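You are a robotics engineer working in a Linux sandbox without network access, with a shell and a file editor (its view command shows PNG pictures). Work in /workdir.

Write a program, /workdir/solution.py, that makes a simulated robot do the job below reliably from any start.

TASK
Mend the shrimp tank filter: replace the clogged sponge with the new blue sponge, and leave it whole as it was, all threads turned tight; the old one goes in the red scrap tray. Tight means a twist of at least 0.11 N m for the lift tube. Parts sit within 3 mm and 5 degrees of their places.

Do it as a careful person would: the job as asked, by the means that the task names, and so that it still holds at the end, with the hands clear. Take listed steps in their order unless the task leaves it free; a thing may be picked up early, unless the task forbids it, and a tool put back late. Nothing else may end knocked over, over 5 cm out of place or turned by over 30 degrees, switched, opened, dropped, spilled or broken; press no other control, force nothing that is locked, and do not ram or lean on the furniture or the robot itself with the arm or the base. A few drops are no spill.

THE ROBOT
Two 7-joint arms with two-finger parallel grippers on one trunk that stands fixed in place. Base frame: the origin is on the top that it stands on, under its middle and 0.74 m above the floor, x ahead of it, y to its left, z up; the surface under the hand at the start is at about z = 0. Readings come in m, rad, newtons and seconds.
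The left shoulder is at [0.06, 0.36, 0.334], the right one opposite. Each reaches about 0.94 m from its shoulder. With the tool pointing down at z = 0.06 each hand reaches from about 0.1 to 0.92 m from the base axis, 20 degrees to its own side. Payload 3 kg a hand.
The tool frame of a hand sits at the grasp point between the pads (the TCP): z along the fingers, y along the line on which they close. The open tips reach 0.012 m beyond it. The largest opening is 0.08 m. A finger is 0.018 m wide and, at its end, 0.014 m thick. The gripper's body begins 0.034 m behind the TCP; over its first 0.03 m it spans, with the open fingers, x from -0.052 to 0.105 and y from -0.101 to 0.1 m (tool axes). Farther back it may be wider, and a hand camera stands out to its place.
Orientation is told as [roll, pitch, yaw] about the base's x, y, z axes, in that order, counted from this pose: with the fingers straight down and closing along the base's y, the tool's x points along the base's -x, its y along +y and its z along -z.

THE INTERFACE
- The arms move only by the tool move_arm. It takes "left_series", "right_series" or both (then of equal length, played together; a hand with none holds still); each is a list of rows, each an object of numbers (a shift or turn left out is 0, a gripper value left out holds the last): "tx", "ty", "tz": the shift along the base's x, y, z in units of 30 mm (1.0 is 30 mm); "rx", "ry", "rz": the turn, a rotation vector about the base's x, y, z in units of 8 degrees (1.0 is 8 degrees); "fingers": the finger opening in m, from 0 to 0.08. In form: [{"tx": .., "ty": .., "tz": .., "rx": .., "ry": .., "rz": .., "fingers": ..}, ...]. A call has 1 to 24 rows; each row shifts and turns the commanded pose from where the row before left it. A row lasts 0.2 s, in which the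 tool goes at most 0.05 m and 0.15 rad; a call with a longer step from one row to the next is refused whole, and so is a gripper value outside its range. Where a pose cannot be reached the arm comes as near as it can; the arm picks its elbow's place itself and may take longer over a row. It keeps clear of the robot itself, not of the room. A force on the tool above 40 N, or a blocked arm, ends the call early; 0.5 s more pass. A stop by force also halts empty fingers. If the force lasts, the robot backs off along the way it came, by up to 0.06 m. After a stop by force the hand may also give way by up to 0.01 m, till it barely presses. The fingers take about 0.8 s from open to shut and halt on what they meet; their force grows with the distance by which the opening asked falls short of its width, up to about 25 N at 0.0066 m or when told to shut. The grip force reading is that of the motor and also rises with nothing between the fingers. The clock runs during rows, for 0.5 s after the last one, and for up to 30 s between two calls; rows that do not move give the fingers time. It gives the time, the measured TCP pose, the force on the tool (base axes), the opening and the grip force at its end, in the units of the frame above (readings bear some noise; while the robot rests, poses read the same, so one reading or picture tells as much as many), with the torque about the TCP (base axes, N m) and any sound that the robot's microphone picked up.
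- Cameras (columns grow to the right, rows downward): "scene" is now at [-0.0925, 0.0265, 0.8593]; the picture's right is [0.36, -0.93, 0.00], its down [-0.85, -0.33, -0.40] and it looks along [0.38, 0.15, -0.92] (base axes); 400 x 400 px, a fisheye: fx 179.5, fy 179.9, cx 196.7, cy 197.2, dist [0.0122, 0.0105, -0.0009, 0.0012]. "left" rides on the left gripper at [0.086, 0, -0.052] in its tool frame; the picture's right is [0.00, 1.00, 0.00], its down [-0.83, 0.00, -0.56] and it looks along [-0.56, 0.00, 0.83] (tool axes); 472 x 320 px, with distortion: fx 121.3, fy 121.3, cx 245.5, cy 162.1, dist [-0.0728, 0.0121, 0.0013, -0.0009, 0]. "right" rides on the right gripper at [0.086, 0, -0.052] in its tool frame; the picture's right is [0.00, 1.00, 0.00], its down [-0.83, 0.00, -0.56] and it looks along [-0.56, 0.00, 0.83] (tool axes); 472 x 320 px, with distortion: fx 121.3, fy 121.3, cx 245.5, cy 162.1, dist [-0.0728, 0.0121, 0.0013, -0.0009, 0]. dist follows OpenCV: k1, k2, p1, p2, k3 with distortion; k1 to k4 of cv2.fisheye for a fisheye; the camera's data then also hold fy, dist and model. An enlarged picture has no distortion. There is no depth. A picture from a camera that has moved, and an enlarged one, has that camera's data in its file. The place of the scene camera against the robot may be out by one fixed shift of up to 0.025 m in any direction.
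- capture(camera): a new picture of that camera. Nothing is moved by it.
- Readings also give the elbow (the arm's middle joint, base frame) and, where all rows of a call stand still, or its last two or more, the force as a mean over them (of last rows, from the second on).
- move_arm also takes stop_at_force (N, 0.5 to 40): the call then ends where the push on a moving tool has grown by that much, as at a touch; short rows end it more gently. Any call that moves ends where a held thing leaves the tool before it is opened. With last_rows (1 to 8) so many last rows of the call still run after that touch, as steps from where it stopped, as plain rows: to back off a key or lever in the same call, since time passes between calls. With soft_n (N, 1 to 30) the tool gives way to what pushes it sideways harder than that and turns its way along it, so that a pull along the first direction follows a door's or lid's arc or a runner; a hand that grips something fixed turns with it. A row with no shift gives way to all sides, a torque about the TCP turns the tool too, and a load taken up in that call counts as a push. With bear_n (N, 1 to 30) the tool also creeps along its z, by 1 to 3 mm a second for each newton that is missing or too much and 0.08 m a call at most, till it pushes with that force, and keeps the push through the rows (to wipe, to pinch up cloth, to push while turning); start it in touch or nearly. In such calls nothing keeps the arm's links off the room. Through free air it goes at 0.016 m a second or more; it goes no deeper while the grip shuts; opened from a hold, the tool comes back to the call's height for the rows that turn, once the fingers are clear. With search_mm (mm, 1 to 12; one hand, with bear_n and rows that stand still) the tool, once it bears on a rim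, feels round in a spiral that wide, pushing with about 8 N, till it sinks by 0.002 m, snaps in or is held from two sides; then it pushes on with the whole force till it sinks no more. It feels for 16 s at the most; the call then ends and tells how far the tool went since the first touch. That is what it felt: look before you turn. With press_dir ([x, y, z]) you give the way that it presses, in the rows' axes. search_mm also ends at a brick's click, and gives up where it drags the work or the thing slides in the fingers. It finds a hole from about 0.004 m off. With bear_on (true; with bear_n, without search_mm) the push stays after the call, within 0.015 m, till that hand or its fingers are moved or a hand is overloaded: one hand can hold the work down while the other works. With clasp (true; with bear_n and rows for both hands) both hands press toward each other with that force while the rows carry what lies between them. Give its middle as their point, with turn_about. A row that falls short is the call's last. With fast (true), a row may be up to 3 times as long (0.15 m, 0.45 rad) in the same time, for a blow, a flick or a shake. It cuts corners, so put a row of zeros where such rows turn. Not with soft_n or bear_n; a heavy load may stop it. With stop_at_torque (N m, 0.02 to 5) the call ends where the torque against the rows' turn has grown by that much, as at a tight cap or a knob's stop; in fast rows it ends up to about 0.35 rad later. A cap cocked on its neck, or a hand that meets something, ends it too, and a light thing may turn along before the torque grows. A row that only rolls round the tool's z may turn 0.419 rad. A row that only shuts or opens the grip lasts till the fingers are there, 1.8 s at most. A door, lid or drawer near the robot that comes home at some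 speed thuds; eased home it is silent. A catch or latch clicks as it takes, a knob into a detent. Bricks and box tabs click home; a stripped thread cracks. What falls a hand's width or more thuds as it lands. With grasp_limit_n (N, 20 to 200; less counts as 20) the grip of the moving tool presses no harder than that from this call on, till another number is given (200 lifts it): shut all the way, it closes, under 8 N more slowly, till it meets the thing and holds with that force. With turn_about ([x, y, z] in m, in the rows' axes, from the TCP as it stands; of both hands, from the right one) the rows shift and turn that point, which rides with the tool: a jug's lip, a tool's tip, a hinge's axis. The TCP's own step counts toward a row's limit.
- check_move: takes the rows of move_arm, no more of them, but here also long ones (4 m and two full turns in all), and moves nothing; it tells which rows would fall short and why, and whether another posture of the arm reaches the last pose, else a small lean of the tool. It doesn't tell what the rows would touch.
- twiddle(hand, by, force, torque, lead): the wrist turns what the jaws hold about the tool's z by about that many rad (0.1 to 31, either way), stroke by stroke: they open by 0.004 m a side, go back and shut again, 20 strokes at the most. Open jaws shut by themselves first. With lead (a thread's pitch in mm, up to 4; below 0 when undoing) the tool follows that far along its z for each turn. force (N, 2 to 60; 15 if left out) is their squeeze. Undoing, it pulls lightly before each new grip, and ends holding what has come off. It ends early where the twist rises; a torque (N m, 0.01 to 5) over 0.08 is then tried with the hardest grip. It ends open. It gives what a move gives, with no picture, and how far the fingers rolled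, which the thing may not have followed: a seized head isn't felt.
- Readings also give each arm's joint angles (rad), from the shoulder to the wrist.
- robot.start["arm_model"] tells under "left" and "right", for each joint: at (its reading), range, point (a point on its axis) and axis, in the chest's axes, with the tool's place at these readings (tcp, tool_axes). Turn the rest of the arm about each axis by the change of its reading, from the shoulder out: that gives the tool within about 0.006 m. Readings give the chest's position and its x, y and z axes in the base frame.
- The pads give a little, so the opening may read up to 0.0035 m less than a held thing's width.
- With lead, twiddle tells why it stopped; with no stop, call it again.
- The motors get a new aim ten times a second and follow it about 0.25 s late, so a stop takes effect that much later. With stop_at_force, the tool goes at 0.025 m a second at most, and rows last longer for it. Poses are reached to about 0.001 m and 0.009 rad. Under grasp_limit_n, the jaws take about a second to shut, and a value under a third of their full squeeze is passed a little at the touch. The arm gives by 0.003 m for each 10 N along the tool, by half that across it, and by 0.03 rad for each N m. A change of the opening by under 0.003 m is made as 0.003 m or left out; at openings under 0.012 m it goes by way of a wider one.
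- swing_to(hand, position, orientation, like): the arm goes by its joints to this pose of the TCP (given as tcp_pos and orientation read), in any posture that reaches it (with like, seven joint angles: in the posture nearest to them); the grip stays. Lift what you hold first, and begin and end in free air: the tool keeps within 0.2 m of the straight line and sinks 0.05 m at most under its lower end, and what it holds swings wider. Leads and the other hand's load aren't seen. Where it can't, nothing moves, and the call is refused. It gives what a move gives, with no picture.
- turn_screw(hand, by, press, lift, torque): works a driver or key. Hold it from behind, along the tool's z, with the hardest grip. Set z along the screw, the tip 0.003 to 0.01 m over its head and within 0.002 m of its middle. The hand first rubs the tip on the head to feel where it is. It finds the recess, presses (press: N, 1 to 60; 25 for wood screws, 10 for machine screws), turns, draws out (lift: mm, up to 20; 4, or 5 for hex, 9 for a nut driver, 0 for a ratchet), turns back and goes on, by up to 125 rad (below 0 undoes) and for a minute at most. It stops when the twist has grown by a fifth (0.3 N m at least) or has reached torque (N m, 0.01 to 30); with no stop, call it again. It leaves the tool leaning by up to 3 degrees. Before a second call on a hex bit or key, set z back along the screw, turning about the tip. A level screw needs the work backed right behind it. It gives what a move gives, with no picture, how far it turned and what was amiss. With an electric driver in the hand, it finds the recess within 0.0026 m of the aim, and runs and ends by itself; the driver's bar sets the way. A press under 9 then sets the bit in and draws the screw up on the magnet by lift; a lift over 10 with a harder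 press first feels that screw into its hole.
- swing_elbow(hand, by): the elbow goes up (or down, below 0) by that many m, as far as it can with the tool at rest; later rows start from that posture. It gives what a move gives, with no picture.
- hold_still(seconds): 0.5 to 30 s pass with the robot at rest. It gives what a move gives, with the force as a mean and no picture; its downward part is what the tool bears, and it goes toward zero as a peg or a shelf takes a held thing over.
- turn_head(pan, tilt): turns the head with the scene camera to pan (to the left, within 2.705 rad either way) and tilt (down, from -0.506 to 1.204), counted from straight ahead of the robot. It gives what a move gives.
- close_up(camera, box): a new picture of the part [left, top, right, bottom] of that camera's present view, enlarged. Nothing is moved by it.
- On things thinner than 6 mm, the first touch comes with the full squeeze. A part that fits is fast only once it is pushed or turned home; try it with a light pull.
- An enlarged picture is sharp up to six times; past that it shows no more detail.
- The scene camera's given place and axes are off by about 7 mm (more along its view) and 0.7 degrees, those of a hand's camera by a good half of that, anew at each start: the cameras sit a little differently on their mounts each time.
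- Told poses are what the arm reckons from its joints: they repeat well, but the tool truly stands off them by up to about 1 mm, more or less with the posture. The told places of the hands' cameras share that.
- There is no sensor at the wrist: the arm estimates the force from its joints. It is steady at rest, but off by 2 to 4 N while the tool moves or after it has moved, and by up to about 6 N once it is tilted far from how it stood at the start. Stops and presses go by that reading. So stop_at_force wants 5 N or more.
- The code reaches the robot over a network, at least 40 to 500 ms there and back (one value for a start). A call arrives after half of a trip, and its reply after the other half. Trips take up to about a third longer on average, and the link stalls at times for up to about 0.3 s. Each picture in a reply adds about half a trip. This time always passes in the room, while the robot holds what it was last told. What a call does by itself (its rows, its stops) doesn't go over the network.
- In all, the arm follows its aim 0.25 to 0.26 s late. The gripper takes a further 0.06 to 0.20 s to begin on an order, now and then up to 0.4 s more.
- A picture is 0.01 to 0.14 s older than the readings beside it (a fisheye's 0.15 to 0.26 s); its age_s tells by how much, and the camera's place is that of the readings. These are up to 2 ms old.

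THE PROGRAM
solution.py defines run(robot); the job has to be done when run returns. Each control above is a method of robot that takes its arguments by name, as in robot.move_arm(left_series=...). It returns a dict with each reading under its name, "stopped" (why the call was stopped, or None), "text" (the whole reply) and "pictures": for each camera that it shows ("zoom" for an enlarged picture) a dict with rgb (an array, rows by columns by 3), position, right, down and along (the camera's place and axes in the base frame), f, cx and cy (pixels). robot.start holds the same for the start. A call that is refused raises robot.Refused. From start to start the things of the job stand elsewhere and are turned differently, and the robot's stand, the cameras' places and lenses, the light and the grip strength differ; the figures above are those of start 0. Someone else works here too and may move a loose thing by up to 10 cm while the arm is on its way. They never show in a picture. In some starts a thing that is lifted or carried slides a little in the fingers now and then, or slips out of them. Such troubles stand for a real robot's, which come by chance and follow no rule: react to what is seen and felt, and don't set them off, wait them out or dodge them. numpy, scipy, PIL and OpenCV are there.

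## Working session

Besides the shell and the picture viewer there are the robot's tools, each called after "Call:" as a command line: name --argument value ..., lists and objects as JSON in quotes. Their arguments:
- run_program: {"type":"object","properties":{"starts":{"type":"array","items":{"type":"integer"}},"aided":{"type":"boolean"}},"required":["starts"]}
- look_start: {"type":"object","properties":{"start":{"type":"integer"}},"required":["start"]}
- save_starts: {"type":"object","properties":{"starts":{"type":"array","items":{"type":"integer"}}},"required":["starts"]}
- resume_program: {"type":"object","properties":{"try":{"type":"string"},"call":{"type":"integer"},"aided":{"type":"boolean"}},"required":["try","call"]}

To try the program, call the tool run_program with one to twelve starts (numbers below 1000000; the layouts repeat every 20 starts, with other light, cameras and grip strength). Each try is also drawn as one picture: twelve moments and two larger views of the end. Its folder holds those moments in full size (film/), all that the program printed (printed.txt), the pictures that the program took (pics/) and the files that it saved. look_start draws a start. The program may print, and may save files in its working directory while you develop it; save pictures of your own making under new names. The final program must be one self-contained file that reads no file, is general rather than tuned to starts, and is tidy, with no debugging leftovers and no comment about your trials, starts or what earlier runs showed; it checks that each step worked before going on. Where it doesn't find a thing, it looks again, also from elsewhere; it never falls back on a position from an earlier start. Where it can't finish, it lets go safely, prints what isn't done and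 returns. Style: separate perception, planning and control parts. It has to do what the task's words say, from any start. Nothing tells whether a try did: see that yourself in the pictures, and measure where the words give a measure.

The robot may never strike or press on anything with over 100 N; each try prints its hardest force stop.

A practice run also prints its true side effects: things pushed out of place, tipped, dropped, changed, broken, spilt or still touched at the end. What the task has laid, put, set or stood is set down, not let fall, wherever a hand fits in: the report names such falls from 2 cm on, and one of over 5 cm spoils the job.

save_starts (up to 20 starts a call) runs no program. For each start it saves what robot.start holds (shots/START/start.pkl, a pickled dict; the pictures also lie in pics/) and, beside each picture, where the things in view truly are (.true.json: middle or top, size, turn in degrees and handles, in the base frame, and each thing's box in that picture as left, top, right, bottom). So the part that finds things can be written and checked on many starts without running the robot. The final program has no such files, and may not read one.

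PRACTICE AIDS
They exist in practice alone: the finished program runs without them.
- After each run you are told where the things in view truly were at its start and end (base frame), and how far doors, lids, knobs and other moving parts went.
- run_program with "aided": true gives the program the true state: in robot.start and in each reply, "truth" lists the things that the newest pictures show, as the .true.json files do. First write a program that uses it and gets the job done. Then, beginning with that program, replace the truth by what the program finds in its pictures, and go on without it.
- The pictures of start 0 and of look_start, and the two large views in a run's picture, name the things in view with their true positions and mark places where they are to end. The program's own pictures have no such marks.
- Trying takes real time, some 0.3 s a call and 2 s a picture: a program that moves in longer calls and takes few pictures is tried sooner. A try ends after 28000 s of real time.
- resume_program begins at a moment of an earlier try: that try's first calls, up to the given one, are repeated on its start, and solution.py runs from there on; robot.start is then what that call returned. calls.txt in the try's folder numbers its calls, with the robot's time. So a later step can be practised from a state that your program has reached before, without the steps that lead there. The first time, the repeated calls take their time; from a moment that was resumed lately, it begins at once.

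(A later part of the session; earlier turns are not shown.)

Call:
run_program --starts '[40,41,44,45,46,48]' --aided true

```text
start 40: the program ran to its end; ended at 547 s after 459 calls; force stops 0; side effects: none; picture: runs/023_start40/film.png
truly, at the start (base frame, m): sponge filter foot middle [0.201, 0.237, 0.068], turned 25.0 degrees; filter stone basket middle [0.201, 0.237, 0.032], turned 25.0 degrees; blue sponge middle [0.133, 0.1, 0.018], turned 23.0 degrees; white sponge middle [0.201, 0.237, 0.093], turned 25.0 degrees; filter top plate middle [0.201, 0.237, 0.114], turned 25.0 degrees; lift tube middle [0.201, 0.237, 0.157], turned 25.0 degrees; clogged sponge middle [0.201, 0.237, 0.062], turned 25.0 degrees; filter scrap top [0.315, 0.014, 0.004], turned -9.0 degrees; sponge filter leaflet middle [0.329, 0.453, 0.133], turned -43.0 degrees; red scrap tray middle [0.315, 0.014, 0.015], turned -9.0 degrees
truly, at the end (base frame, m): sponge filter foot middle [0.198, 0.233, 0.068], turned 28.0 degrees; filter stone basket middle [0.197, 0.232, 0.032], turned 28.0 degrees; blue sponge middle [0.197, 0.232, 0.062], turned 26.0 degrees; white sponge middle [0.197, 0.232, 0.093], turned 26.0 degrees; filter top plate middle [0.198, 0.232, 0.114], turned 29.0 degrees; lift tube middle [0.198, 0.233, 0.157], turned -27.0 degrees; clogged sponge middle [0.317, 0.013, 0.022], turned -28.0 degrees; filter scrap top [0.315, 0.014, 0.004], turned -9.0 degrees; red scrap tray middle [0.315, 0.014, 0.015], turned -9.0 degrees; sponge filter leaflet middle [0.329, 0.453, 0.133], turned -43.0 degrees
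undone [] |

start 41: the program ran to its end; ended at 606 s after 449 calls; force stops 0; side effects: none; picture: runs/023_start41/film.png
truly, at the start (base frame, m): sponge filter foot middle [0.251, 0.137, 0.068], turned -27.0 degrees; filter stone basket middle [0.251, 0.137, 0.032], turned -27.0 degrees; blue sponge middle [0.431, 0.164, 0.018], turned 122.0 degrees; white sponge middle [0.251, 0.137, 0.093], turned -27.0 degrees; filter top plate middle [0.251, 0.137, 0.114], turned -27.0 degrees; lift tube middle [0.251, 0.137, 0.157], turned -27.0 degrees; clogged sponge middle [0.251, 0.137, 0.062], turned -27.0 degrees; filter scrap top [0.411, -0.089, 0.004], turned -163.0 degrees; sponge filter leaflet middle [0.489, 0.331, 0.133], turned -47.0 degrees; red scrap tray middle [0.411, -0.089, 0.015], turned -163.0 degrees
truly, at the end (base frame, m): sponge filter foot middle [0.25, 0.13, 0.068], turned -26.0 degrees; filter stone basket middle [0.251, 0.13, 0.032], turned -24.0 degrees; blue sponge middle [0.25, 0.13, 0.062], turned -99.0 degrees; white sponge middle [0.25, 0.129, 0.093], turned -32.0 degrees; filter top plate middle [0.251, 0.129, 0.114], turned 48.0 degrees; lift tube middle [0.25, 0.13, 0.157], turned -97.0 degrees; clogged sponge middle [0.411, -0.092, 0.022], turned -60.0 degrees; filter scrap top [0.411, -0.089, 0.004], turned -163.0 degrees; sponge filter leaflet middle [0.489, 0.331, 0.133], turned -47.0 degrees; red scrap tray middle [0.411, -0.089, 0.015], turned -163.0 degrees
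undone [] |

start 44: the program ran to its end; ended at 503 s after 426 calls; force stops 0; side effects: none; picture: runs/023_start44/film.png
truly, at the start (base frame, m): sponge filter foot middle [0.293, 0.216, 0.068], turned -38.0 degrees; filter stone basket middle [0.293, 0.216, 0.032], turned -38.0 degrees; blue sponge middle [0.533, 0.074, 0.018], turned -41.0 degrees; white sponge middle [0.293, 0.216, 0.093], turned -38.0 degrees; filter top plate middle [0.293, 0.216, 0.114], turned -38.0 degrees; lift tube middle [0.293, 0.216, 0.157], turned -38.0 degrees; clogged sponge middle [0.293, 0.216, 0.062], turned -38.0 degrees; filter scrap top [0.6, -0.061, 0.004], turned -61.0 degrees; sponge filter leaflet middle [0.52, 0.353, 0.133], turned -42.0 degrees; red scrap tray middle [0.6, -0.061, 0.015], turned -61.0 degrees
truly, at the end (base frame, m): sponge filter foot middle [0.293, 0.217, 0.068], turned -40.0 degrees; filter stone basket middle [0.293, 0.217, 0.032], turned -40.0 degrees; blue sponge middle [0.294, 0.217, 0.062], turned 124.0 degrees; white sponge middle [0.293, 0.218, 0.093], turned -34.0 degrees; filter top plate middle [0.293, 0.218, 0.114], turned -40.0 degrees; lift tube middle [0.293, 0.217, 0.157], turned 10.0 degrees; clogged sponge middle [0.612, -0.073, 0.022], turned -69.0 degrees; filter scrap top [0.6, -0.061, 0.004], turned -61.0 degrees; sponge filter leaflet middle [0.52, 0.353, 0.133], turned -42.0 degrees; red scrap tray middle [0.6, -0.061, 0.015], turned -61.0 degrees
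undone [] |

start 45: the program ran to its end; ended at 502 s after 444 calls; force stops 0; side effects: none; picture: runs/023_start45/film.png
truly, at the start (base frame, m): sponge filter foot middle [0.2, 0.238, 0.068], turned -34.0 degrees; filter stone basket middle [0.2, 0.238, 0.032], turned -34.0 degrees; blue sponge middle [0.178, 0.043, 0.018], turned -34.0 degrees; white sponge middle [0.2, 0.238, 0.093], turned -34.0 degrees; filter top plate middle [0.2, 0.238, 0.114], turned -34.0 degrees; lift tube middle [0.2, 0.238, 0.157], turned -34.0 degrees; clogged sponge middle [0.2, 0.238, 0.062], turned -34.0 degrees; filter scrap top [0.44, -0.03, 0.004], turned -46.0 degrees; sponge filter leaflet middle [0.34, 0.402, 0.133], turned -36.0 degrees; red scrap tray middle [0.44, -0.03, 0.015], turned -46.0 degrees
truly, at the end (base frame, m): sponge filter foot middle [0.201, 0.235, 0.068], turned -36.0 degrees; filter stone basket middle [0.2, 0.234, 0.032], turned -36.0 degrees; blue sponge middle [0.2, 0.235, 0.062], turned -45.0 degrees; white sponge middle [0.2, 0.235, 0.093], turned -45.0 degrees; filter top plate middle [0.2, 0.235, 0.114], turned -46.0 degrees; lift tube middle [0.201, 0.235, 0.157], turned -108.0 degrees; clogged sponge middle [0.437, -0.024, 0.022], turned -80.0 degrees; filter scrap top [0.44, -0.03, 0.004], turned -46.0 degrees; red scrap tray middle [0.44, -0.03, 0.015], turned -46.0 degrees; sponge filter leaflet middle [0.34, 0.402, 0.133], turned -36.0 degrees
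undone [] |

start 46: the program ran to its end; ended at 239 s after 243 calls; force stops 25, the hardest at 73 N; side effects: none; picture: runs/023_start46/film.png
truly, at the start (base frame, m): sponge filter foot middle [0.17, 0.21, 0.068], turned 22.0 degrees; filter stone basket middle [0.17, 0.21, 0.032], turned 22.0 degrees; blue sponge middle [0.266, 0.066, 0.018], turned 84.0 degrees; white sponge middle [0.17, 0.21, 0.093], turned 22.0 degrees; filter top plate middle [0.17, 0.21, 0.114], turned 22.0 degrees; lift tube middle [0.17, 0.21, 0.157], turned 22.0 degrees; clogged sponge middle [0.17, 0.21, 0.062], turned 22.0 degrees; filter scrap top [0.41, -0.043, 0.004], turned -46.0 degrees; sponge filter leaflet middle [0.262, 0.446, 0.133], turned -56.0 degrees; red scrap tray middle [0.41, -0.043, 0.015], turned -46.0 degrees
truly, at the end (base frame, m): 
undone ['the clogged sponge is not in the scrap tray', 'the blue sponge is not in its place', 'the top plate is not in its place', 'the lift tube is not in its place', 'the lift tube is not tightened over the new sponge'] | park@141:the top plate has slipped from the hand | park@169:the hand met something | park@172:the hand met something | park@175:the hand met something | park@178:the hand met something | park@181:the hand met something | park@184:the hand met something | park@187:the hand met something

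start 48: the program ran to its end; ended at 631 s after 500 calls; force stops 0; side effects: none; picture: runs/023_start48/film.png
truly, at the start (base frame, m): sponge filter foot middle [0.219, 0.206, 0.068], turned 11.0 degrees; filter stone basket middle [0.219, 0.206, 0.032], turned 11.0 degrees; blue sponge middle [0.466, 0.112, 0.018], turned -144.0 degrees; white sponge middle [0.219, 0.206, 0.093], turned 11.0 degrees; filter top plate middle [0.219, 0.206, 0.114], turned 11.0 degrees; lift tube middle [0.219, 0.206, 0.157], turned 11.0 degrees; clogged sponge middle [0.219, 0.206, 0.062], turned 11.0 degrees; filter scrap top [0.616, 0.135, 0.004], turned -40.0 degrees; sponge filter leaflet middle [0.404, 0.494, 0.133], turned -50.0 degrees; red scrap tray middle [0.616, 0.135, 0.015], turned -40.0 degrees
truly, at the end (base frame, m): sponge filter foot middle [0.219, 0.204, 0.068], turned 18.0 degrees; filter stone basket middle [0.218, 0.204, 0.032], turned 17.0 degrees; blue sponge middle [0.219, 0.205, 0.062], turned 22.0 degrees; white sponge middle [0.219, 0.205, 0.093], turned 22.0 degrees; filter top plate middle [0.219, 0.205, 0.114], turned 12.0 degrees; lift tube middle [0.219, 0.204, 0.157], turned -58.0 degrees; clogged sponge middle [0.615, 0.134, 0.022], turned 18.0 degrees; filter scrap top [0.617, 0.135, 0.004], turned -40.0 degrees; red scrap tray middle [0.617, 0.135, 0.015], turned -40.0 degrees
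undone [] | take@207:the clogged sponge has slipped from the hand
```

```bash
cd /workdir && sed -n '/== take top plate/,$p' runs/023_start46/trace.txt | head -90
```

```text
 123  149.3 == take top plate 
 126  153.0  approach rel 90 tilt 0 at [169.4 208.8 124.5]
 129  154.0   match_filter score 0.75
 129  154.0  check_filter ferr [ 0.4 -0.7] y23
 135  162.2   fit_held 0.72 lean 0.3 
 135  162.2   fit_held 0.72 lean 0.3 {'wide': True}
 135  162.2  check_hold top plate d[0.8 0.  0.8] tilt -0.1 op 0.0286 f32.0 err [0.1 0.  1. ] tilt 0/0
 136  162.2   fit_held 0.75 lean 0.2 
 136  162.2   fit_held 0.75 lean 0.2 {'wide': True}
 136  162.2  check_hold top plate d[0.8 0.  0.7] tilt -0.1 op 0.0286 f32.0 err [0.1 0.  0.9] tilt 0/0
 136  162.2 == park top plate
 140  169.4   STOP move_arm {} stopped in row 5 (right hand): the held thing left the tool; the commanded pose is now the measured one [0.256, -0.06, 0.1262] [1.1, -0.4, -0.1]
 141  169.4    fit_held 0.03 lean 1.3 
 141  169.4    fit_held 0.09 lean 35.5 {'wide': True}
 141  169.4  !! Setback('the top plate has slipped from the hand')
 141  169.4 PRINT Setback: the top plate has slipped from the hand.
 141  169.4 == back_off 
 143  171.8 == search 
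 146  174.1   match_on_stem top plate score 0.00 z 0.1020 err [-39.6 199.3 102. ] tilt 0/180
 146  174.1   match_on_stem top plate score 0.00 z 0.1160 err [-39.6 199.3 116. ] tilt 0/180
 150  177.4   match_on_stem top plate score 0.58 z 0.1012 err [-37.3 202.  101.2] tilt 0/180
 150  177.4   match_on_stem top plate score 0.34 z 0.1148 err [-35.8 201.1 114.8] tilt 0/180
 151  177.4 == take top plate 
 153  180.8  approach rel 90 tilt 0 at [169.4 208.3 124.5]
 156  181.8   match_filter score 0.59
 156  181.8  check_filter ferr [ 0.5 -0.4] y23
 163  190.8   fit_held 0.32 lean 1.1 
 163  190.8   fit_held 0.31 lean 41.0 {'wide': True}
 163  190.8  check_hold top plate d[0.1 0.  0.3] tilt 0.0 op 0.0157 f31.7 err [-37.3 201.7 145.7] tilt 0/180
 165  191.9   fit_held 0.32 lean 0.9 
 165  191.9   fit_held 0.30 lean 40.8 {'wide': True}
 165  191.9  check_hold top plate d[0.1 0.  0.3] tilt 0.0 op 0.0157 f32.0 err [-37.3 201.7 145.9] tilt 0/180
 165  191.9 == park top plate
 169  198.9   STOP move_arm {} stopped in row 7 (right hand): the force on the tool passed its limit at 73 N (the readings are from after the [0.2558, -0.0585, 0.1214] [1.1, 0.8, -4.8]
 169  198.9  !! Setback('the hand met something')
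 169  198.9 PRINT Setback: the hand met something.
 169  198.9 == back_off top plate
 170  198.9   fit_held 0.41 lean 1.1 
 170  198.9   fit_held 0.69 lean 44.7 {'wide': True}
 170  198.9  check_hold top plate d[0.1 0.  0.3] tilt 0.0 op 0.0157 f32.1 err [ 48.7 -65.4 103.2] tilt 0/180
 170  198.9 == park top plate
 172  200.4   STOP move_arm {} stopped in row 2 (right hand): the force on the tool passed its limit at 48 N (the readings are from after the [0.2552, -0.0584, 0.1212] [0.6, -1.2, -0.3]
 172  200.4  !! Setback('the hand met something')
 172  200.4 PRINT Setback: the hand met something.
 172  200.4 == back_off top plate
 173  200.4   fit_held 0.39 lean 1.2 
 173  200.4   fit_held 0.29 lean 29.9 {'wide': True}
 173  200.4  check_hold top plate d[0.1 0.  0.3] tilt 0.0 op 0.0157 f31.9 err [ 48.1 -65.3 103. ] tilt 0/180
 173  200.4 == park top plate
 175  202.0   STOP move_arm {} stopped in row 2 (right hand): the force on the tool passed its limit at 61 N (the readings are from after the [0.2547, -0.0593, 0.1218] [1.2, -0.7, -5.9]
 175  202.0  !! Setback('the hand met something')
 175  202.0 PRINT Setback: the hand met something.
 175  202.0 == back_off top plate
 176  202.0   fit_held 0.41 lean 1.1 
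 176  202.0   fit_held 0.67 lean 44.3 {'wide': True}
 176  202.0  check_hold top plate d[0.1 0.  0.3] tilt 0.0 op 0.0157 f32.6 err [ 47.6 -66.2 103.6] tilt 0/180
 176  202.0 == park top plate
 178  203.6   STOP move_arm {} stopped in row 2 (right hand): the force on the tool passed its limit at 63 N (the readings are from after the [0.2542, -0.0598, 0.1213] [0.7, -0.1, -6.4]
 178  203.6  !! Setback('the hand met something')
 178  203.6 PRINT Setback: the hand met something.
 178  203.6 == back_off top plate
 179  203.6   fit_held 0.38 lean 1.2 
 179  203.6   fit_held 0.38 lean 1.2 {'wide': True}
 179  203.6  check_hold top plate d[0.1 0.  0.3] tilt 0.0 op 0.0157 f31.9 err [ 47.1 -66.7 103.1] tilt 0/180
 179  203.6 == park top plate
 181  205.1   STOP move_arm {} stopped in row 2 (right hand): the force on the tool passed its limit at 48 N (the readings are from after the [0.2536, -0.0603, 0.1212] [0.6, -0.4, -6.4]
 181  205.1  !! Setback('the hand met something')
 181  205.1 PRINT Setback: the hand met something.
 181  205.1 == back_off top plate
 182  205.1   fit_held 0.38 lean 1.2 
 182  205.1   fit_held 0.68 lean 45.0 {'wide': True}
 182  205.1  check_hold top plate d[0.1 0.  0.3] tilt 0.0 op 0.0157 f31.8 err [ 46.5 -67.2 103. ] tilt 0/180
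 182  205.1 == park top plate
 184  206.6   STOP move_arm {} stopped in row 2 (right hand): the force on the tool passed its limit at 52 N (the readings are from after the [0.2534, -0.0609, 0.1218] [0.7, -0.7, -6.1]
 184  206.6  !! Setback('the hand met something')
 184  206.6 PRINT Setback: the hand met something.
 184  206.6 == back_off top plate
 185  206.6   fit_held 0.39 lean 1.2 
 185  206.6   fit_held 0.69 lean 45.1 {'wide': True}
 185  206.6  check_hold top plate d[0.1 0.  0.3] tilt 0.0 op 0.0157 f32.4 err [ 46.3 -67.7 103.6] tilt 1/180
 185  206.6 == park top plate
 187  208.1   STOP move_arm {} stopped in row 2 (right hand): the force on the tool passed its limit at 54 N (the readings are from after the [0.2534, -0.0611, 0.1217] [0.4, -0.9, -6.4]
 187  208.1  !! Setback('the hand met something')
 187  208.1 PRINT Setback: the hand met something.
 187  208.1 == back_off top plate
 188  208.1   fit_held 0.40 lean 1.4 
 188  208.1   fit_held 0.66 lean 44.3 {'wide': True}
 188  208.1  check_hold top plate d[0.1 0.  0.3] tilt 0.0 op 0.0157 f31.9 err [ 46.4 -67.9 103.5] tilt 1/180
 188  208.1 == park top plate
 190  209.7   STOP move_arm {} stopped in row 2 (right hand): the force on the tool passed its limit at 54 N (the readings are from after the [0.2532, -0.0614, 0.1222] [0.1, -0.5, -5.9]
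```

View /workdir/runs/023_start46/film.png

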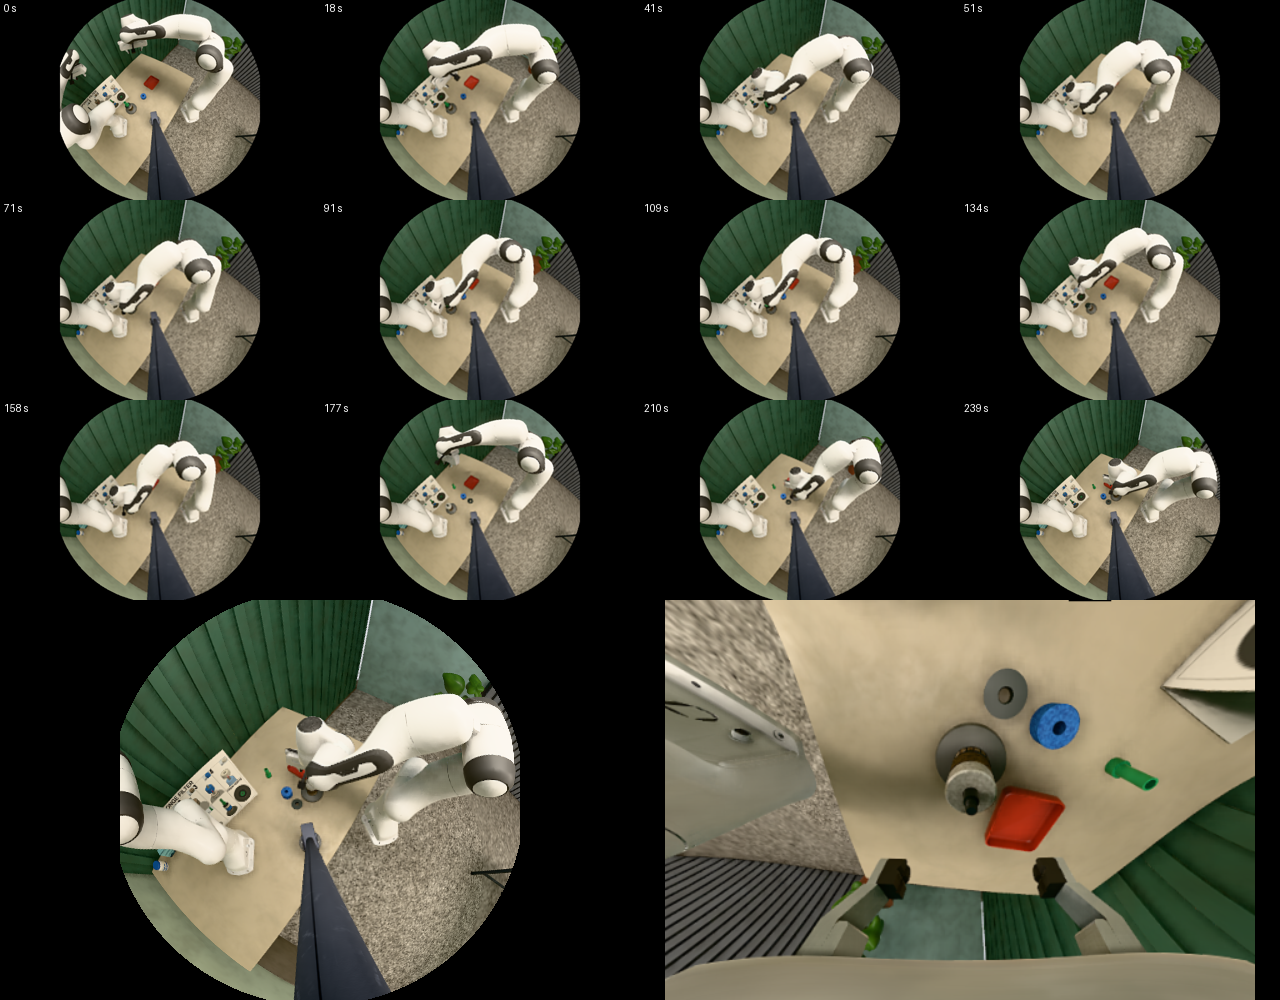

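```bash
cd /workdir && cat src/c_plan.py src/b2_find.py
```

```text
# ======================================================================================
# Planning
# ======================================================================================

# A part in the hand: the middle of its underside in the tool frame, and the hand's tilt that stands it up.
Hold = namedtuple("Hold", "part offset tilt")

ARM_BASE = Shape(((0.0, 0.065, 0.0, 0.42),), ())


def box_points(box, step):
    ticks = [np.linspace(lo, hi, math.ceil((hi - lo) / step) + 1) for lo, hi in box]
    grid = np.stack(np.meshgrid(*ticks, indexing="ij"), -1)
    skin = np.ones(grid.shape[:3], bool)
    skin[1:-1, 1:-1, 1:-1] = False
    return grid[skin]


def hand_points(opening, hold=None):
    """Points all over the hand and what it holds, in the tool frame."""
    clouds = [box_points(box, 0.03 if box[2, 0] < -0.12 else 0.012) for box in hand_boxes(opening)]
    if hold:
        clouds.append(hull_points(held_body(hold, np.zeros(3), np.eye(3))))
    return np.vstack(clouds)


def held_body(hold, tool_pos, tool_frame):
    return Body(hold.part.shape, tool_pos + tool_frame @ hold.offset, tool_frame @ tool_axes(0.0, hold.tilt).T)


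def hold_of(part, body, tool_pos, tool_frame):
    """How a body sits in the hand once the fingers have centred it."""
    axis = body.axes[:, 2] @ tool_frame
    return Hold(part, (body.pos - tool_pos) @ tool_frame * [1, 0, 1], math.atan2(axis[0], -axis[2]))


def usual_hold(part):
    grip = part.grip
    return Hold(part, np.array([grip.short, 0.0, -grip.height]) @ tool_axes(0.0, grip.tilt), grip.tilt)


def release_opening(part):
    return 0.068 if part.soft else part.grip.wide


def placing(hold, pos, heading):
    """The hand's pose that stands a held part upright at a place."""
    return Pose(pos - tool_axes(heading, hold.tilt) @ hold.offset, heading, hold.tilt)


def placed_points(cloud, pose):
    return pose.pos + cloud @ tool_axes(pose.heading, pose.tilt).T


def between(a, b, u):
    return Pose(a.pos + u * (b.pos - a.pos), a.heading + u * (b.heading - a.heading), a.tilt + u * (b.tilt - a.tilt))


def raised(pose, height):
    return pose._replace(pos=pose.pos + height * UP)


def turn_between(a, b):
    return math.hypot(a.heading - b.heading, a.tilt - b.tilt)


def corner(a, b):
    """The distance from a block, given the distances beyond two of its faces."""
    return np.hypot(np.maximum(a, 0), np.maximum(b, 0)) + np.minimum(np.maximum(a, b), 0)


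def body_gap(body, points):
    local = (points - body.pos) @ body.axes
    out = span(local, 0)
    return min(corner(out - radius, np.maximum(bottom - local[:, 2], local[:, 2] - top)).min()
               for _, radius, bottom, top in body.shape.solids)


def beyond_rim(tray, points):
    """How far outside the tray's rim points lie, as seen from above."""
    sides = np.column_stack([level(tray.azimuth), level(tray.azimuth + math.pi / 2)])
    return (np.abs((points - tray.pos) @ sides) - TRAY_HALF).max(-1)


class World:
    """What is known of where everything is."""

    def __init__(self, start):
        self.left_shoulder, self.right_shoulder = (
            np.add(start["chest position"], start["arm_model"][side]["point"][0]) for side in ("left", "right"))
        self.table = Table()
        self.mapped = False
        self.filter = None
        self.filter_moved = True
        self.tray = None
        self.stack = [OLD, WHITE, PLATE, TUBE]
        self.loose = {}
        self.hold = None
        self.tube_rise = 0.0
        self.tight = False

    def filter_bodies(self, pos=None):
        pos = self.filter if pos is None else pos
        return [standing(FOOT, pos)] + [standing(part.shape, pos + UP * (part.seat + self.tube_rise * (part is TUBE)))
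                                        for part in self.stack]

    def bodies(self, without=()):
        """The filter and the loose parts."""
        fitted = [] if self.filter is None or FOOT in without else self.filter_bodies()
        return fitted + [body for part, body in self.loose.items() if part not in without]

    def draw_map(self):
        covered = [(self.filter, 0.07), (self.tray.pos, 0.085)] + [(body.pos, 0.04) for body in self.loose.values()]
        self.table.settle(self.bodies(), covered)
        self.mapped = True

    def missing(self):
        """The parts whose place is not known."""
        return [part for part in (OLD, *REBUILT)
                if part not in self.stack and part not in self.loose and not (self.hold and self.hold.part is part)]

    def in_tray(self, pos):
        return self.tray is not None and beyond_rim(self.tray, pos) < -0.015

    def scrapped(self):
        if OLD not in self.loose:
            return False
        centre = middle(OLD, self.loose[OLD])
        return self.in_tray(centre) and centre[2] < TRAY_RIM + 0.006

    def on_stem(self, pos):
        return span(pos, self.filter) < 0.012

    def bearing(self, pos):
        """The direction from the right shoulder to a place."""
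        return math.atan2(pos[1] - self.right_shoulder[1], pos[0] - self.right_shoulder[0])

    def clearance(self, points, without=()):
        """The least distance of points from things. Whatever borders the free top is taken as a steep slope."""
        bodies = self.bodies(without) + [standing(ARM_BASE, self.left_shoulder * [1, 1, 0])]
        gaps = [body_gap(body, points) for body in bodies]
        if self.tray is not None:
            out = beyond_rim(self.tray, points)
            gaps.append(corner(np.maximum(out, -0.005 - out), points[:, 2] - TRAY_RIM).min())
        if self.mapped:
            slope = (points[:, 2] + 2 * self.table.room_at(points)) / math.sqrt(5)
            gaps.append(np.maximum(slope, points[:, 2] - 0.28).min())
        return min(gaps)


def gap_along(world, poses, cloud, without=(), enough=-1.0):
    """The least clearance on the way through poses; it gives up once that falls under enough."""
    gap = 1.0
    for a, b in zip(poses, poses[1:]):
        steps = 1 + int(max(np.linalg.norm(b.pos - a.pos) / 0.015, turn_between(a, b) / 0.12))
        for u in np.linspace(0, 1, steps + 1):
            gap = min(gap, world.clearance(placed_points(cloud, between(a, b, u)), without))
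            if gap < enough:
                return gap
    return gap


def clear_routes(world, start, goal, cloud):
    """Routes that rise, cross and come down again without touching anything, the lowest first."""
    wanted = min(0.02, *(world.clearance(placed_points(cloud, p)) - 0.002 for p in (start, goal)))
    low, high = sorted((start.pos[2], goal.pos[2]))
    low = min(high, max(low, 0.12 if abs(start.tilt - goal.tilt) > deg(50) else 0.06))
    for z in [*np.arange(low, high, 0.03), *np.arange(high, max(high, 0.33) + 0.03, 0.03)]:
        a, b = (raised(p, max(0, z - p.pos[2])) for p in (start, goal))
        aside = between(a, b, 0.5).pos
        outward = (aside - world.left_shoulder) * [1, 1, 0]
        aside = aside + outward * max(0, 0.26 / np.linalg.norm(outward) - 1)
        for turn in ([], [b._replace(pos=a.pos)], [a._replace(pos=b.pos)], [a._replace(pos=aside), b._replace(pos=aside)]):
            route = [start, a, *turn, b, goal]
            if gap_along(world, route, cloud, enough=wanted) >= wanted:
                yield [q for p, q in zip(route, route[1:]) if np.linalg.norm(p.pos - q.pos) + turn_between(p, q) > 1e-6]


def headings(world, pos, tilt):
    """Headings that the wrist may manage at a place, each with how awkward it is."""
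    turns, easiest = (range(40, 321, 10), 75) if abs(tilt) > deg(20) else (range(80, 351, 10), 95)
    return [(world.bearing(pos) + deg(turn), 4e-5 * abs(turn - easiest)) for turn in turns]


def rank_poses(world, options, cloud, rise, without=(), least=0.003):
    """Sorts (pose, awkwardness) options by the room that the hand has on its way down."""
    gaps = [gap_along(world, [pose, raised(pose, rise)], cloud, without, least) for pose, _ in options]
    order = sorted(range(len(options)), key=lambda k: options[k][1] - min(gaps[k], 0.022))
    return [options[k][0] for k in order if gaps[k] >= least]


def upright_options(world, hold, pos):
    return [(placing(hold, pos, heading), cost) for heading, cost in headings(world, pos, hold.tilt)]


def rescue_options(world, part, body):
    """Grips for a part that has fallen over or is hemmed in, from which it can be stood up elsewhere."""
    lean, cloud = lean_of(body), hand_points(part.grip.wide)
    if lean < deg(8):
        ways = [(heading, 0.0) for heading, _ in headings(world, body.pos, 0.0)]
    else:
        toward = math.atan2(body.axes[1, 2], body.axes[0, 2])
        least = world.bearing(body.pos) + deg(20)
        ways = [(least + (toward + half * math.pi - least) % (2 * math.pi), sign * lean) for half, sign in ((0, 1), (1, -1))]
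    options = []
    for heading, swing in ways:
        for tilt in map(deg, range(-35, 61, 5) if swing else (0, 20)):
            pose = Pose(body.pos + body.axes[:, 2] * part.grip.height, heading, tilt)
            lift = max(0.0, 0.003 - placed_points(cloud, pose)[:, 2].min())
            pose = raised(pose, lift)
            after = placing(hold_of(part, body, pose.pos, tool_axes(heading, tilt)), np.zeros(3), 0.0)
            if lift < 0.007 and deg(-45) < tilt + swing < deg(80) and placed_points(cloud, after)[:, 2].min() > 0.003:
                options.append((pose, 0.3 * lift + 0.004 * (abs(tilt) + 2 * max(0.0, -tilt - swing))))
    return options


def fit_for_stem(world, hold):
    """Whether a part, held as it is, can be taken right down the stem."""
    part = hold.part
    pose = placing(hold, world.filter + UP * part.seat, 0.0)
    height, off_axis = pose.pos[2] - part.seat, span(pose.pos, world.filter)
    if not part.soft:
        return abs(hold.tilt) < deg(10) and off_axis < 0.005 and -0.008 < height - part.grip.height < 0.012
    gap = body_gap(standing(FOOT, world.filter), placed_points(hand_points(part.grip.on_stem), pose))
    return gap > 0.001 and off_axis < 0.009 and 0.015 < height < part.height + 0.001


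def free_spots(world, part):
    """Places on the bare table to lay a part aside, near the filter but with room for the hand."""
    spots = world.table.cells[::3]
    reach = span(spots, world.right_shoulder)
    margins = [world.table.room_at(spots) - 0.11, reach - 0.36, 0.72 - reach, span(spots, world.left_shoulder) - 0.24,
               span(spots, 0) - 0.23, span(spots, world.filter) - 0.16,
               span(spots, world.tray.pos) - (0.16 if part is TUBE else 0.14)]
    margins += [span(spots, body.pos) - (0.15 if TUBE in (part, other) else 0.125) for other, body in world.loose.items()]
    cost = span(spots, world.filter) - 20 * np.minimum(np.min(margins, axis=0), 0)
    for _ in range(4):
        spot = spots[cost.argmin()]
        yield spot
        cost = cost + 10 * (span(spots, spot) < 0.06)


def tray_options(world, hold):
    """Poses that set the held sponge on the tray's floor, or a little short of it if the rim is in the way."""
    along, across = level(world.tray.azimuth), level(world.tray.azimuth + math.pi / 2)
    options = []
    for a in (-0.02, 0.0, 0.02):
        for b in (-0.012, 0.0, 0.012):
            for short in (0.0, 0.005):
                pos = world.tray.pos + a * along + b * across + UP * (TRAY_FLOOR + short)
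                options += [(pose, cost + 0.05 * math.hypot(a, b) + 1.5 * short)
                            for pose, cost in upright_options(world, hold, pos)[:9]]
    return options


# Tests on the redness, blueness and lightness of a place, each as a logarithm against the bare table's.
COLOURS = {
    "bare": lambda r, b, light: (abs(r) < 0.05) & (abs(b) < 0.06),
    "red": lambda r, b, light: r > 0.55,
    "blue": lambda r, b, light: (r < -0.35) & (b > 0.65),
    "green": lambda r, b, light: (r < -0.5) & (b < 0.55) & (light > -1.8),
    "brown": lambda r, b, light: (r > 0.03) & (r < 0.45) & (b < -0.25),
    "white": lambda r, b, light: (abs(r) < 0.15) & (b > 0.06) & (b < 0.35) & (light > -0.3),
    "grey": lambda r, b, light: (abs(r) < 0.25) & (b > 0.06) & (b < 0.4) & (light < -0.2),
    "black": lambda r, b, light: (r < 0.1) & (b > -0.1) & (b < 0.75) & (light < -0.75),
}


def tints(view, points):
    red, green, blue = np.log(sample(view.image, view.project(points)) + 4).T
    return np.column_stack([red - green, blue - (red + green) / 2, (red + green + blue) / 3])


class Table:
    """A map of the table top, drawn from wide views by the table's own colour."""

    CELL = 0.005

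    def __init__(self):
        x, y = np.meshgrid(np.arange(-0.1, 0.95, self.CELL), np.arange(-0.6, 0.75, self.CELL), indexing="ij")
        self.cells = np.column_stack([x.ravel(), y.ravel(), np.zeros(x.size)])
        self.bare = np.zeros(x.shape, bool)
        self.layers = []
        self.room = np.zeros(x.shape)
        self.patch = self.cells[span(self.cells, [0.33, -0.05, 0.0]) < 0.25][::7]

    def coloured(self, view, colour, points):
        """Which of the points a wide view shows in that colour."""
        patch = self.patch[view.shows(self.patch)]
        if len(patch) < 30:
            return np.zeros(len(points), bool)
        seen = view.shows(points)
        if seen.any():
            seen[seen] = COLOURS[colour](*(tints(view, points[seen]) - np.median(tints(view, patch), axis=0)).T)
        return seen

    def layer(self, view, colour, height):
        return self.coloured(view, colour, self.cells + UP * height).reshape(self.bare.shape)

    def add(self, view):
        self.layers.append((view, self.layer(view, "bare", 0.0)))
        self.bare |= self.layers[-1][1]

    def settle(self, bodies, covered):
        """Works out the free top by a vote of the views. The (place, radius) pairs in covered belong to it."""
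        votes = sum(np.where(bare, 1, -1) * view.shows(self.cells, bodies).reshape(bare.shape) for view, bare in self.layers)
        top = self.bare & (votes >= 0)
        for pos, radius in covered:
            top |= (span(self.cells, pos) < radius).reshape(top.shape)
        labels, count = ndimage.label(ndimage.binary_opening(top, iterations=2))
        if not count:
            raise Setback("the table is not seen")
        top = ndimage.binary_fill_holes(labels == np.bincount(labels[labels > 0]).argmax())
        self.room = (ndimage.distance_transform_edt(top) - ndimage.distance_transform_edt(~top)) * self.CELL
        self.patch = self.cells[(self.bare & (self.room > 0.02)).ravel()][::7]

    def room_at(self, points):
        """How far inside the free top the points lie, as seen from above."""
        index = np.round((points[:, :2] - self.cells[0, :2]) / self.CELL).astype(int)
        return self.room[tuple(np.clip(index, 0, np.array(self.room.shape) - 1).T)]

    def spots(self, view, colour, radius, height):
        """Where things of that colour and size seem to stand on the table, the likeliest first."""
        blobs = ndimage.gaussian_filter(self.layer(view, colour, height).astype(float), 0.6 * radius / self.CELL)
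        around = ndimage.gaussian_filter(self.bare.astype(float), (0.03 + radius) / self.CELL)
        on_table = (around > 0.25) & (self.room > -0.01)
        peaks = np.flatnonzero((blobs == ndimage.maximum_filter(blobs, 9)) & (blobs > 0.15) & on_table)
        return self.cells[peaks[np.argsort(-(blobs * around).ravel()[peaks])]]

    def find_tray(self, view):
        """The tray's middle and the azimuth of its long side, or None."""
        for spot in self.spots(view, "red", 0.05, TRAY_RIM / 2)[:2]:
            points = spot + shift_grid(0.12, 0.002, level(0), level(math.pi / 2))
            red = self.coloured(view, "red", points + UP * TRAY_RIM) & self.coloured(view, "red", points + UP * TRAY_FLOOR)
            red = ndimage.binary_opening(red.reshape(math.isqrt(len(red)), -1), iterations=1).ravel()
            if red.sum() > 1000:
                middle, sides, angle = cv2.minAreaRect(points[red, :2].astype(np.float32) * 1000)
                if np.abs(np.sort(sides)[::-1] / 2000 - TRAY_HALF).max() < 0.008:
                    return Tray(np.r_[middle, 0.0] / 1000, deg(angle if sides[0] > sides[1] else angle + 90))
        return None
```

```bash
cd /workdir && grep -E "==|!!|STOP|twist |screw_on|lead_down|measure_tube" runs/023_start41/trace.txt | cut -c1-190
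```

```text
   0    0.0 == survey 
  17   20.6 == calibrate 
  44   42.6 == unscrew 
  48   48.5  measure_tube rise -0.0003 [[0.251, 0.137, 0.157] y-27 t0]
  52   53.8  measure_tube rise 0.0004 [[0.251, 0.137, 0.157] y-27 t0]
  60   66.3  twist False slid 0.1 head 408 z 0.1717 F 1.8 T 0.1
  64   72.0  measure_tube rise 0.0024 [[0.251, 0.137, 0.159] y-147 t0]
  69   81.3  twist False slid 0.3 head 408 z 0.1737 F 2.0 T 0.03
  73   86.9  measure_tube rise 0.0043 [[0.251, 0.137, 0.161] y93 t0]
  78   96.4  twist False slid 0.2 head 408 z 0.1759 F 1.2 T 0.09
  82  102.2  measure_tube rise 0.0063 [[0.251, 0.137, 0.163] y-27 t0]
  87  111.7  twist False slid 0.2 head 408 z 0.1780 F 1.7 T -0.09
  91  117.4  measure_tube rise 0.0084 [[0.251, 0.137, 0.165] y-147 t0]
  96  127.0  twist False slid 1.2 head 408 z 0.1790 F 5.0 T 0.09
 103  132.3 == park lift tube
 114  153.0  STOP move_arm {'stop_at_force': 6} stopped in row 8 (right hand): the force on the tool changed by as much as was asked; the commanded pose now l [0.25, -0.031, 0.0481] [-0.5, 0
 117  156.5 == take top plate 
 130  171.1 == park top plate
 139  185.0  STOP move_arm {'stop_at_force': 6} stopped in row 8 (right hand): the force on the tool changed by as much as was asked; the commanded pose now l [0.3869, 0.0462, 0.0191] [-0.7,
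 142  188.6 == take white sponge 
 151  201.9  STOP move_arm {} stopped in row 1 (right hand): the held thing left the tool; the commanded pose is now the measured one [0.2535, 0.1332, 0.098] [2.8, 2.4, 3.1]
 161  211.1 == park white sponge
 164  216.1   STOP move_arm {} stopped in row 12 (right hand): the held thing left the tool; the commanded pose is now the measured one [0.4747, 0.0316, 0.2081] [2.3, 0.3, 2.6]
 175  229.3 == take clogged sponge 
 184  243.9  STOP move_arm {} stopped in row 1 (right hand): the held thing left the tool; the commanded pose is now the measured one [0.2533, 0.1311, 0.0655] [0.6, -0.3, 3.5]
 191  251.9  STOP move_arm {} stopped in row 1 (right hand): the held thing left the tool; the commanded pose is now the measured one [0.2536, 0.1305, 0.158] [-0.2, -0.1, 1.8]
 196  254.7 == scrap clogged sponge
 208  272.8 == take blue sponge 
 225  294.7 == mount blue sponge
 249  327.4   STOP move_arm {'stop_at_force': 8} stopped in row 3 (right hand): the force on the tool changed by as much as was asked; the commanded pose now l [0.2519, 0.1319, 0.0672] [1.8,
 249  327.4  lead_down [[0.249, 0.134, 0.062] y-97 t0] op 0.0508 f0.9 z 0.0672
 252  331.5 == take white sponge 
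 266  346.2 == mount white sponge
 287  370.0   STOP move_arm {'stop_at_force': 8} stopped in row 1 (right hand): the force on the tool changed by as much as was asked; the commanded pose now l [0.252, 0.1322, 0.1135] [0.3, 
 287  370.0  lead_down [[0.249, 0.134, 0.096] y-30 t0] op 0.0508 f0.5 z 0.1135
 290  373.2 == take top plate 
 303  386.0 == mount top plate
 318  406.0  STOP move_arm {'stop_at_force': 6} stopped in row 9 (right hand): the force on the tool changed by as much as was asked; the commanded pose now l [0.2507, 0.1327, 0.1245] [0.4, 
 321  409.3 == take lift tube 
 336  424.2 == mount lift tube
 353  449.3  STOP move_arm {'stop_at_force': 6} stopped in row 6 (right hand): the force on the tool changed by as much as was asked; the commanded pose now l [0.2497, 0.1321, 0.1794] [-0.6,
 357  461.3    twist False slid 0.2 head 168 z 0.1772 F 4.6 T 0.05
 357  461.3   screw_on False
 359  462.5   measure_tube rise 0.0075 [[0.25, 0.133, 0.164] y-147 t0]
 362  467.4   measure_tube rise 0.0075 [[0.25, 0.133, 0.164] y-147 t0]
 370  485.5    twist False slid 1.6 head 168 z 0.1739 F 3.5 T -0.08
 370  485.5   screw_on False
 372  487.1   measure_tube rise 0.0056 [[0.25, 0.133, 0.162] y-24 t0]
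 376  492.9   measure_tube rise 0.0053 [[0.25, 0.133, 0.162] y-24 t0]
 381  506.7    twist False slid 0.9 head 168 z 0.1732 F 2.6 T 0.13
 381  506.7   screw_on False
 383  507.8   measure_tube rise 0.0035 [[0.25, 0.133, 0.16] y95 t0]
 386  512.7   measure_tube rise 0.0034 [[0.25, 0.133, 0.16] y95 t0]
 394  528.6    twist False slid 1.3 head 168 z 0.1702 F 5.4 T -0.06
 394  528.6   screw_on False
 396  530.0   measure_tube rise 0.0017 [[0.25, 0.132, 0.158] y-144 t0]
 399  534.9   measure_tube rise 0.0015 [[0.25, 0.132, 0.158] y-144 t0]
 402  540.5     STOP move_arm {'stop_at_torque': 0.25} stopped in row 3 (right hand): the torque grew by the amount asked; the commanded pose is now the measured one [0.2497, 0.1324, 0.1716]
 402  540.5    twist True slid 0.1 head 392 z 0.1716 F 1.0 T 0.17
 405  545.1    twist False slid 0.2 head 372 z 0.1712 F 3.9 T 0.02
 408  549.2    twist False slid 0.3 head 332 z 0.1706 F 2.0 T 0.01
 411  554.4    twist False slid 0.5 head 292 z 0.1698 F 1.5 T 0.12
 414  558.4    twist False slid 0.3 head 252 z 0.1692 F 4.6 T 0.18
 417  562.4    twist False slid 2.1 head 212 z 0.1668 F 4.9 T -0.1
 420  566.2    twist False slid 0.2 head 192 z 0.1664 F 3.4 T -0.01
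 423  569.9    twist False slid 1.0 head 168 z 0.1652 F 3.9 T -0.15
 423  569.9   screw_on False
 425  571.6   measure_tube rise 0.0002 [[0.25, 0.132, 0.157] y-23 t0]
 429  577.6   measure_tube rise 0.0003 [[0.25, 0.132, 0.157] y-23 t0]
 435  586.4    twist False slid 1.1 head 368 z 0.1688 F 1.9 T -0.09
 438  590.5    twist False slid 2.4 head 328 z 0.1661 F 4.6 T 0.09
 441  594.5    twist False slid 3.1 head 308 z 0.1628 F 2.1 T -0.02
 441  594.5   screw_on True
 443  595.6   measure_tube rise -0.0001 [[0.25, 0.13, 0.157] y-97 t0]
 444  598.2 == inspect 
```

```bash
cd /workdir && sed -n '/== take clogged/,/== take blue/p' runs/023_start48/trace.txt | cut -c1-200 | head -70; for s in 40 41 44 45 48; do grep -E "lead_down|draw_off" runs/023_start$s/trace.txt | cut -c1-150; done
```

```text
 187  231.1 == take clogged sponge 
 189  234.6  approach rel 70 tilt 45 at [222.  204.2  65. ]
 192  235.7   match_filter score 0.81
 192  235.7  check_filter ferr [ 0.5 -0.3] y11
 196  244.3  STOP move_arm {} stopped in row 1 (right hand): the held thing left the tool; the commanded pose is now the measured one [0.2225, 0.2039, 0.0644] [-0.9, 0.2, 0.9]
 203  252.3    fit_held 0.83 lean 0.6 
 203  252.3   check_hold clogged sponge d[ 0.5  0.  -2. ] tilt 45.3 op 0.0511 f1.0 err [ 0.5 -0.6 -0.7] tilt 0/0
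 204  253.9   STOP move_arm {} stopped in row 1 (right hand): the held thing left the tool; the commanded pose is now the measured one [0.2224, 0.2035, 0.151] [-2.2, 0.1, -0.8]
 207  256.7   fit_held 0.36 lean 0.9 
 207  256.7   fit_held 0.47 lean 4.8 {'wide': True}
 207  256.7  !! Setback('the clogged sponge has slipped from the hand')
 207  256.7 PRINT Setback: the clogged sponge has slipped from the hand.
 207  256.7 == back_off 
 209  260.4 == search 
 212  261.5   match_on_stem clogged sponge score 0.81 z 0.0434 err [ 0.7 -0.1 -0.6] tilt 0/0
 212  261.5   match_on_stem clogged sponge score 0.33 z 0.1157 err [-0.3  0.6 71.7] tilt 0/0
 213  261.5 == take clogged sponge 
 215  263.9  approach rel 70 tilt 45 at [221.9 203.9  65. ]
 218  265.0   match_filter score 0.77
 218  265.0  check_filter ferr [ 0.5 -0.3] y10
 222  273.9  STOP move_arm {} stopped in row 1 (right hand): the held thing left the tool; the commanded pose is now the measured one [0.2222, 0.2041, 0.0645] [-0.8, 2.7, 2.0]
 225  277.5  STOP move_arm {} stopped in row 1 (right hand): the held thing left the tool; the commanded pose is now the measured one [0.2222, 0.2041, 0.0644] [-0.3, 1.4, 1.6]
 230  284.0  STOP move_arm {} stopped in row 1 (right hand): the held thing left the tool; the commanded pose is now the measured one [0.2221, 0.2048, 0.0641] [0.8, 2.5, 0.8]
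 234  287.7   STOP move_arm {} stopped in row 1 (right hand): the held thing left the tool; the commanded pose is now the measured one [0.2222, 0.2044, 0.0659] [-1.0, 0.0, -0.3]
 235  287.7    fit_held 0.77 lean 2.0 
 235  287.7   check_hold clogged sponge d[-0.3  0.   2. ] tilt 45.0 op 0.0503 f1.4 err [0.  1.  0.9] tilt 0/0
 237  290.3    fit_held 0.83 lean 0.7 
 237  290.3   check_hold clogged sponge d[-1.4  0.  -2.5] tilt 45.0 op 0.0503 f0.9 err [-0.2 -0.1 -1. ] tilt 0/1
 238  291.9   STOP move_arm {} stopped in row 1 (right hand): the held thing left the tool; the commanded pose is now the measured one [0.2222, 0.2049, 0.1502] [-0.9, 0.1, -0.7]
 241  294.1   fit_held 0.84 lean 0.3 
 241  294.1  check_hold clogged sponge d[-1.   0.  -2.8] tilt 45.0 op 0.0448 f3.7 err [ 0.  -0.   0.1] tilt 0/1
 242  294.1   fit_held 0.84 lean 0.4 
 242  294.1  check_hold clogged sponge d[-0.9  0.  -3.2] tilt 45.0 op 0.0448 f3.7 err [-0.1  0.  -0.3] tilt 0/1
 242  294.1 == scrap clogged sponge
 246  303.0  approach rel 100 tilt 45 at [616.8 131.9  28.2]
 248  303.0   fit_held 0.80 lean 0.1 
 248  303.0  check_hold clogged sponge d[-1.8  0.  -2.9] tilt 45.0 op 0.0448 f3.6 err [ 0.3 -0.2 -0.4] tilt 0/1
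 251  308.7  STOP move_arm {'stop_at_force': 6} stopped in row 5 (right hand): the force on the tool changed by as much as was asked; the commanded pose now l [0.6182, 0.1333, 0.0344] [-1.5, 1.7, 2.5]
 254  311.9  match_part clogged sponge score 0.85 err [ 0.1 -0.3 -0. ] tilt 0/0
 254  311.9 == take blue sponge 
 252  287.3  lead_down [[0.201, 0.235, 0.069] y23 t0] op 0.0499 f3.5 z 0.0641
 292  327.6  lead_down [[0.2, 0.235, 0.093] y23 t0] op 0.0511 f1.6 z 0.1015
 249  327.4  lead_down [[0.249, 0.134, 0.062] y-97 t0] op 0.0508 f0.9 z 0.0672
 287  370.0  lead_down [[0.249, 0.134, 0.096] y-30 t0] op 0.0508 f0.5 z 0.1135
 253  287.3  lead_down [[0.293, 0.216, 0.062] y127 t0] op 0.0512 f2.1 z 0.0671
 290  322.3  lead_down [[0.293, 0.216, 0.093] y-31 t0] op 0.0518 f3.6 z 0.0988
 246  267.6  lead_down [[0.201, 0.237, 0.132] y-25 t7] op 0.0494 f34.2 z 0.1411
 287  306.6  lead_down [[0.203, 0.235, 0.093] y-43 t0] op 0.0506 f1.6 z 0.0990
 297  362.8  lead_down [[0.22, 0.206, 0.062] y20 t0] op 0.0511 f2.1 z 0.0655
 338  406.4  lead_down [[0.221, 0.205, 0.095] y21 t0] op 0.0522 f3.8 z 0.1036
```

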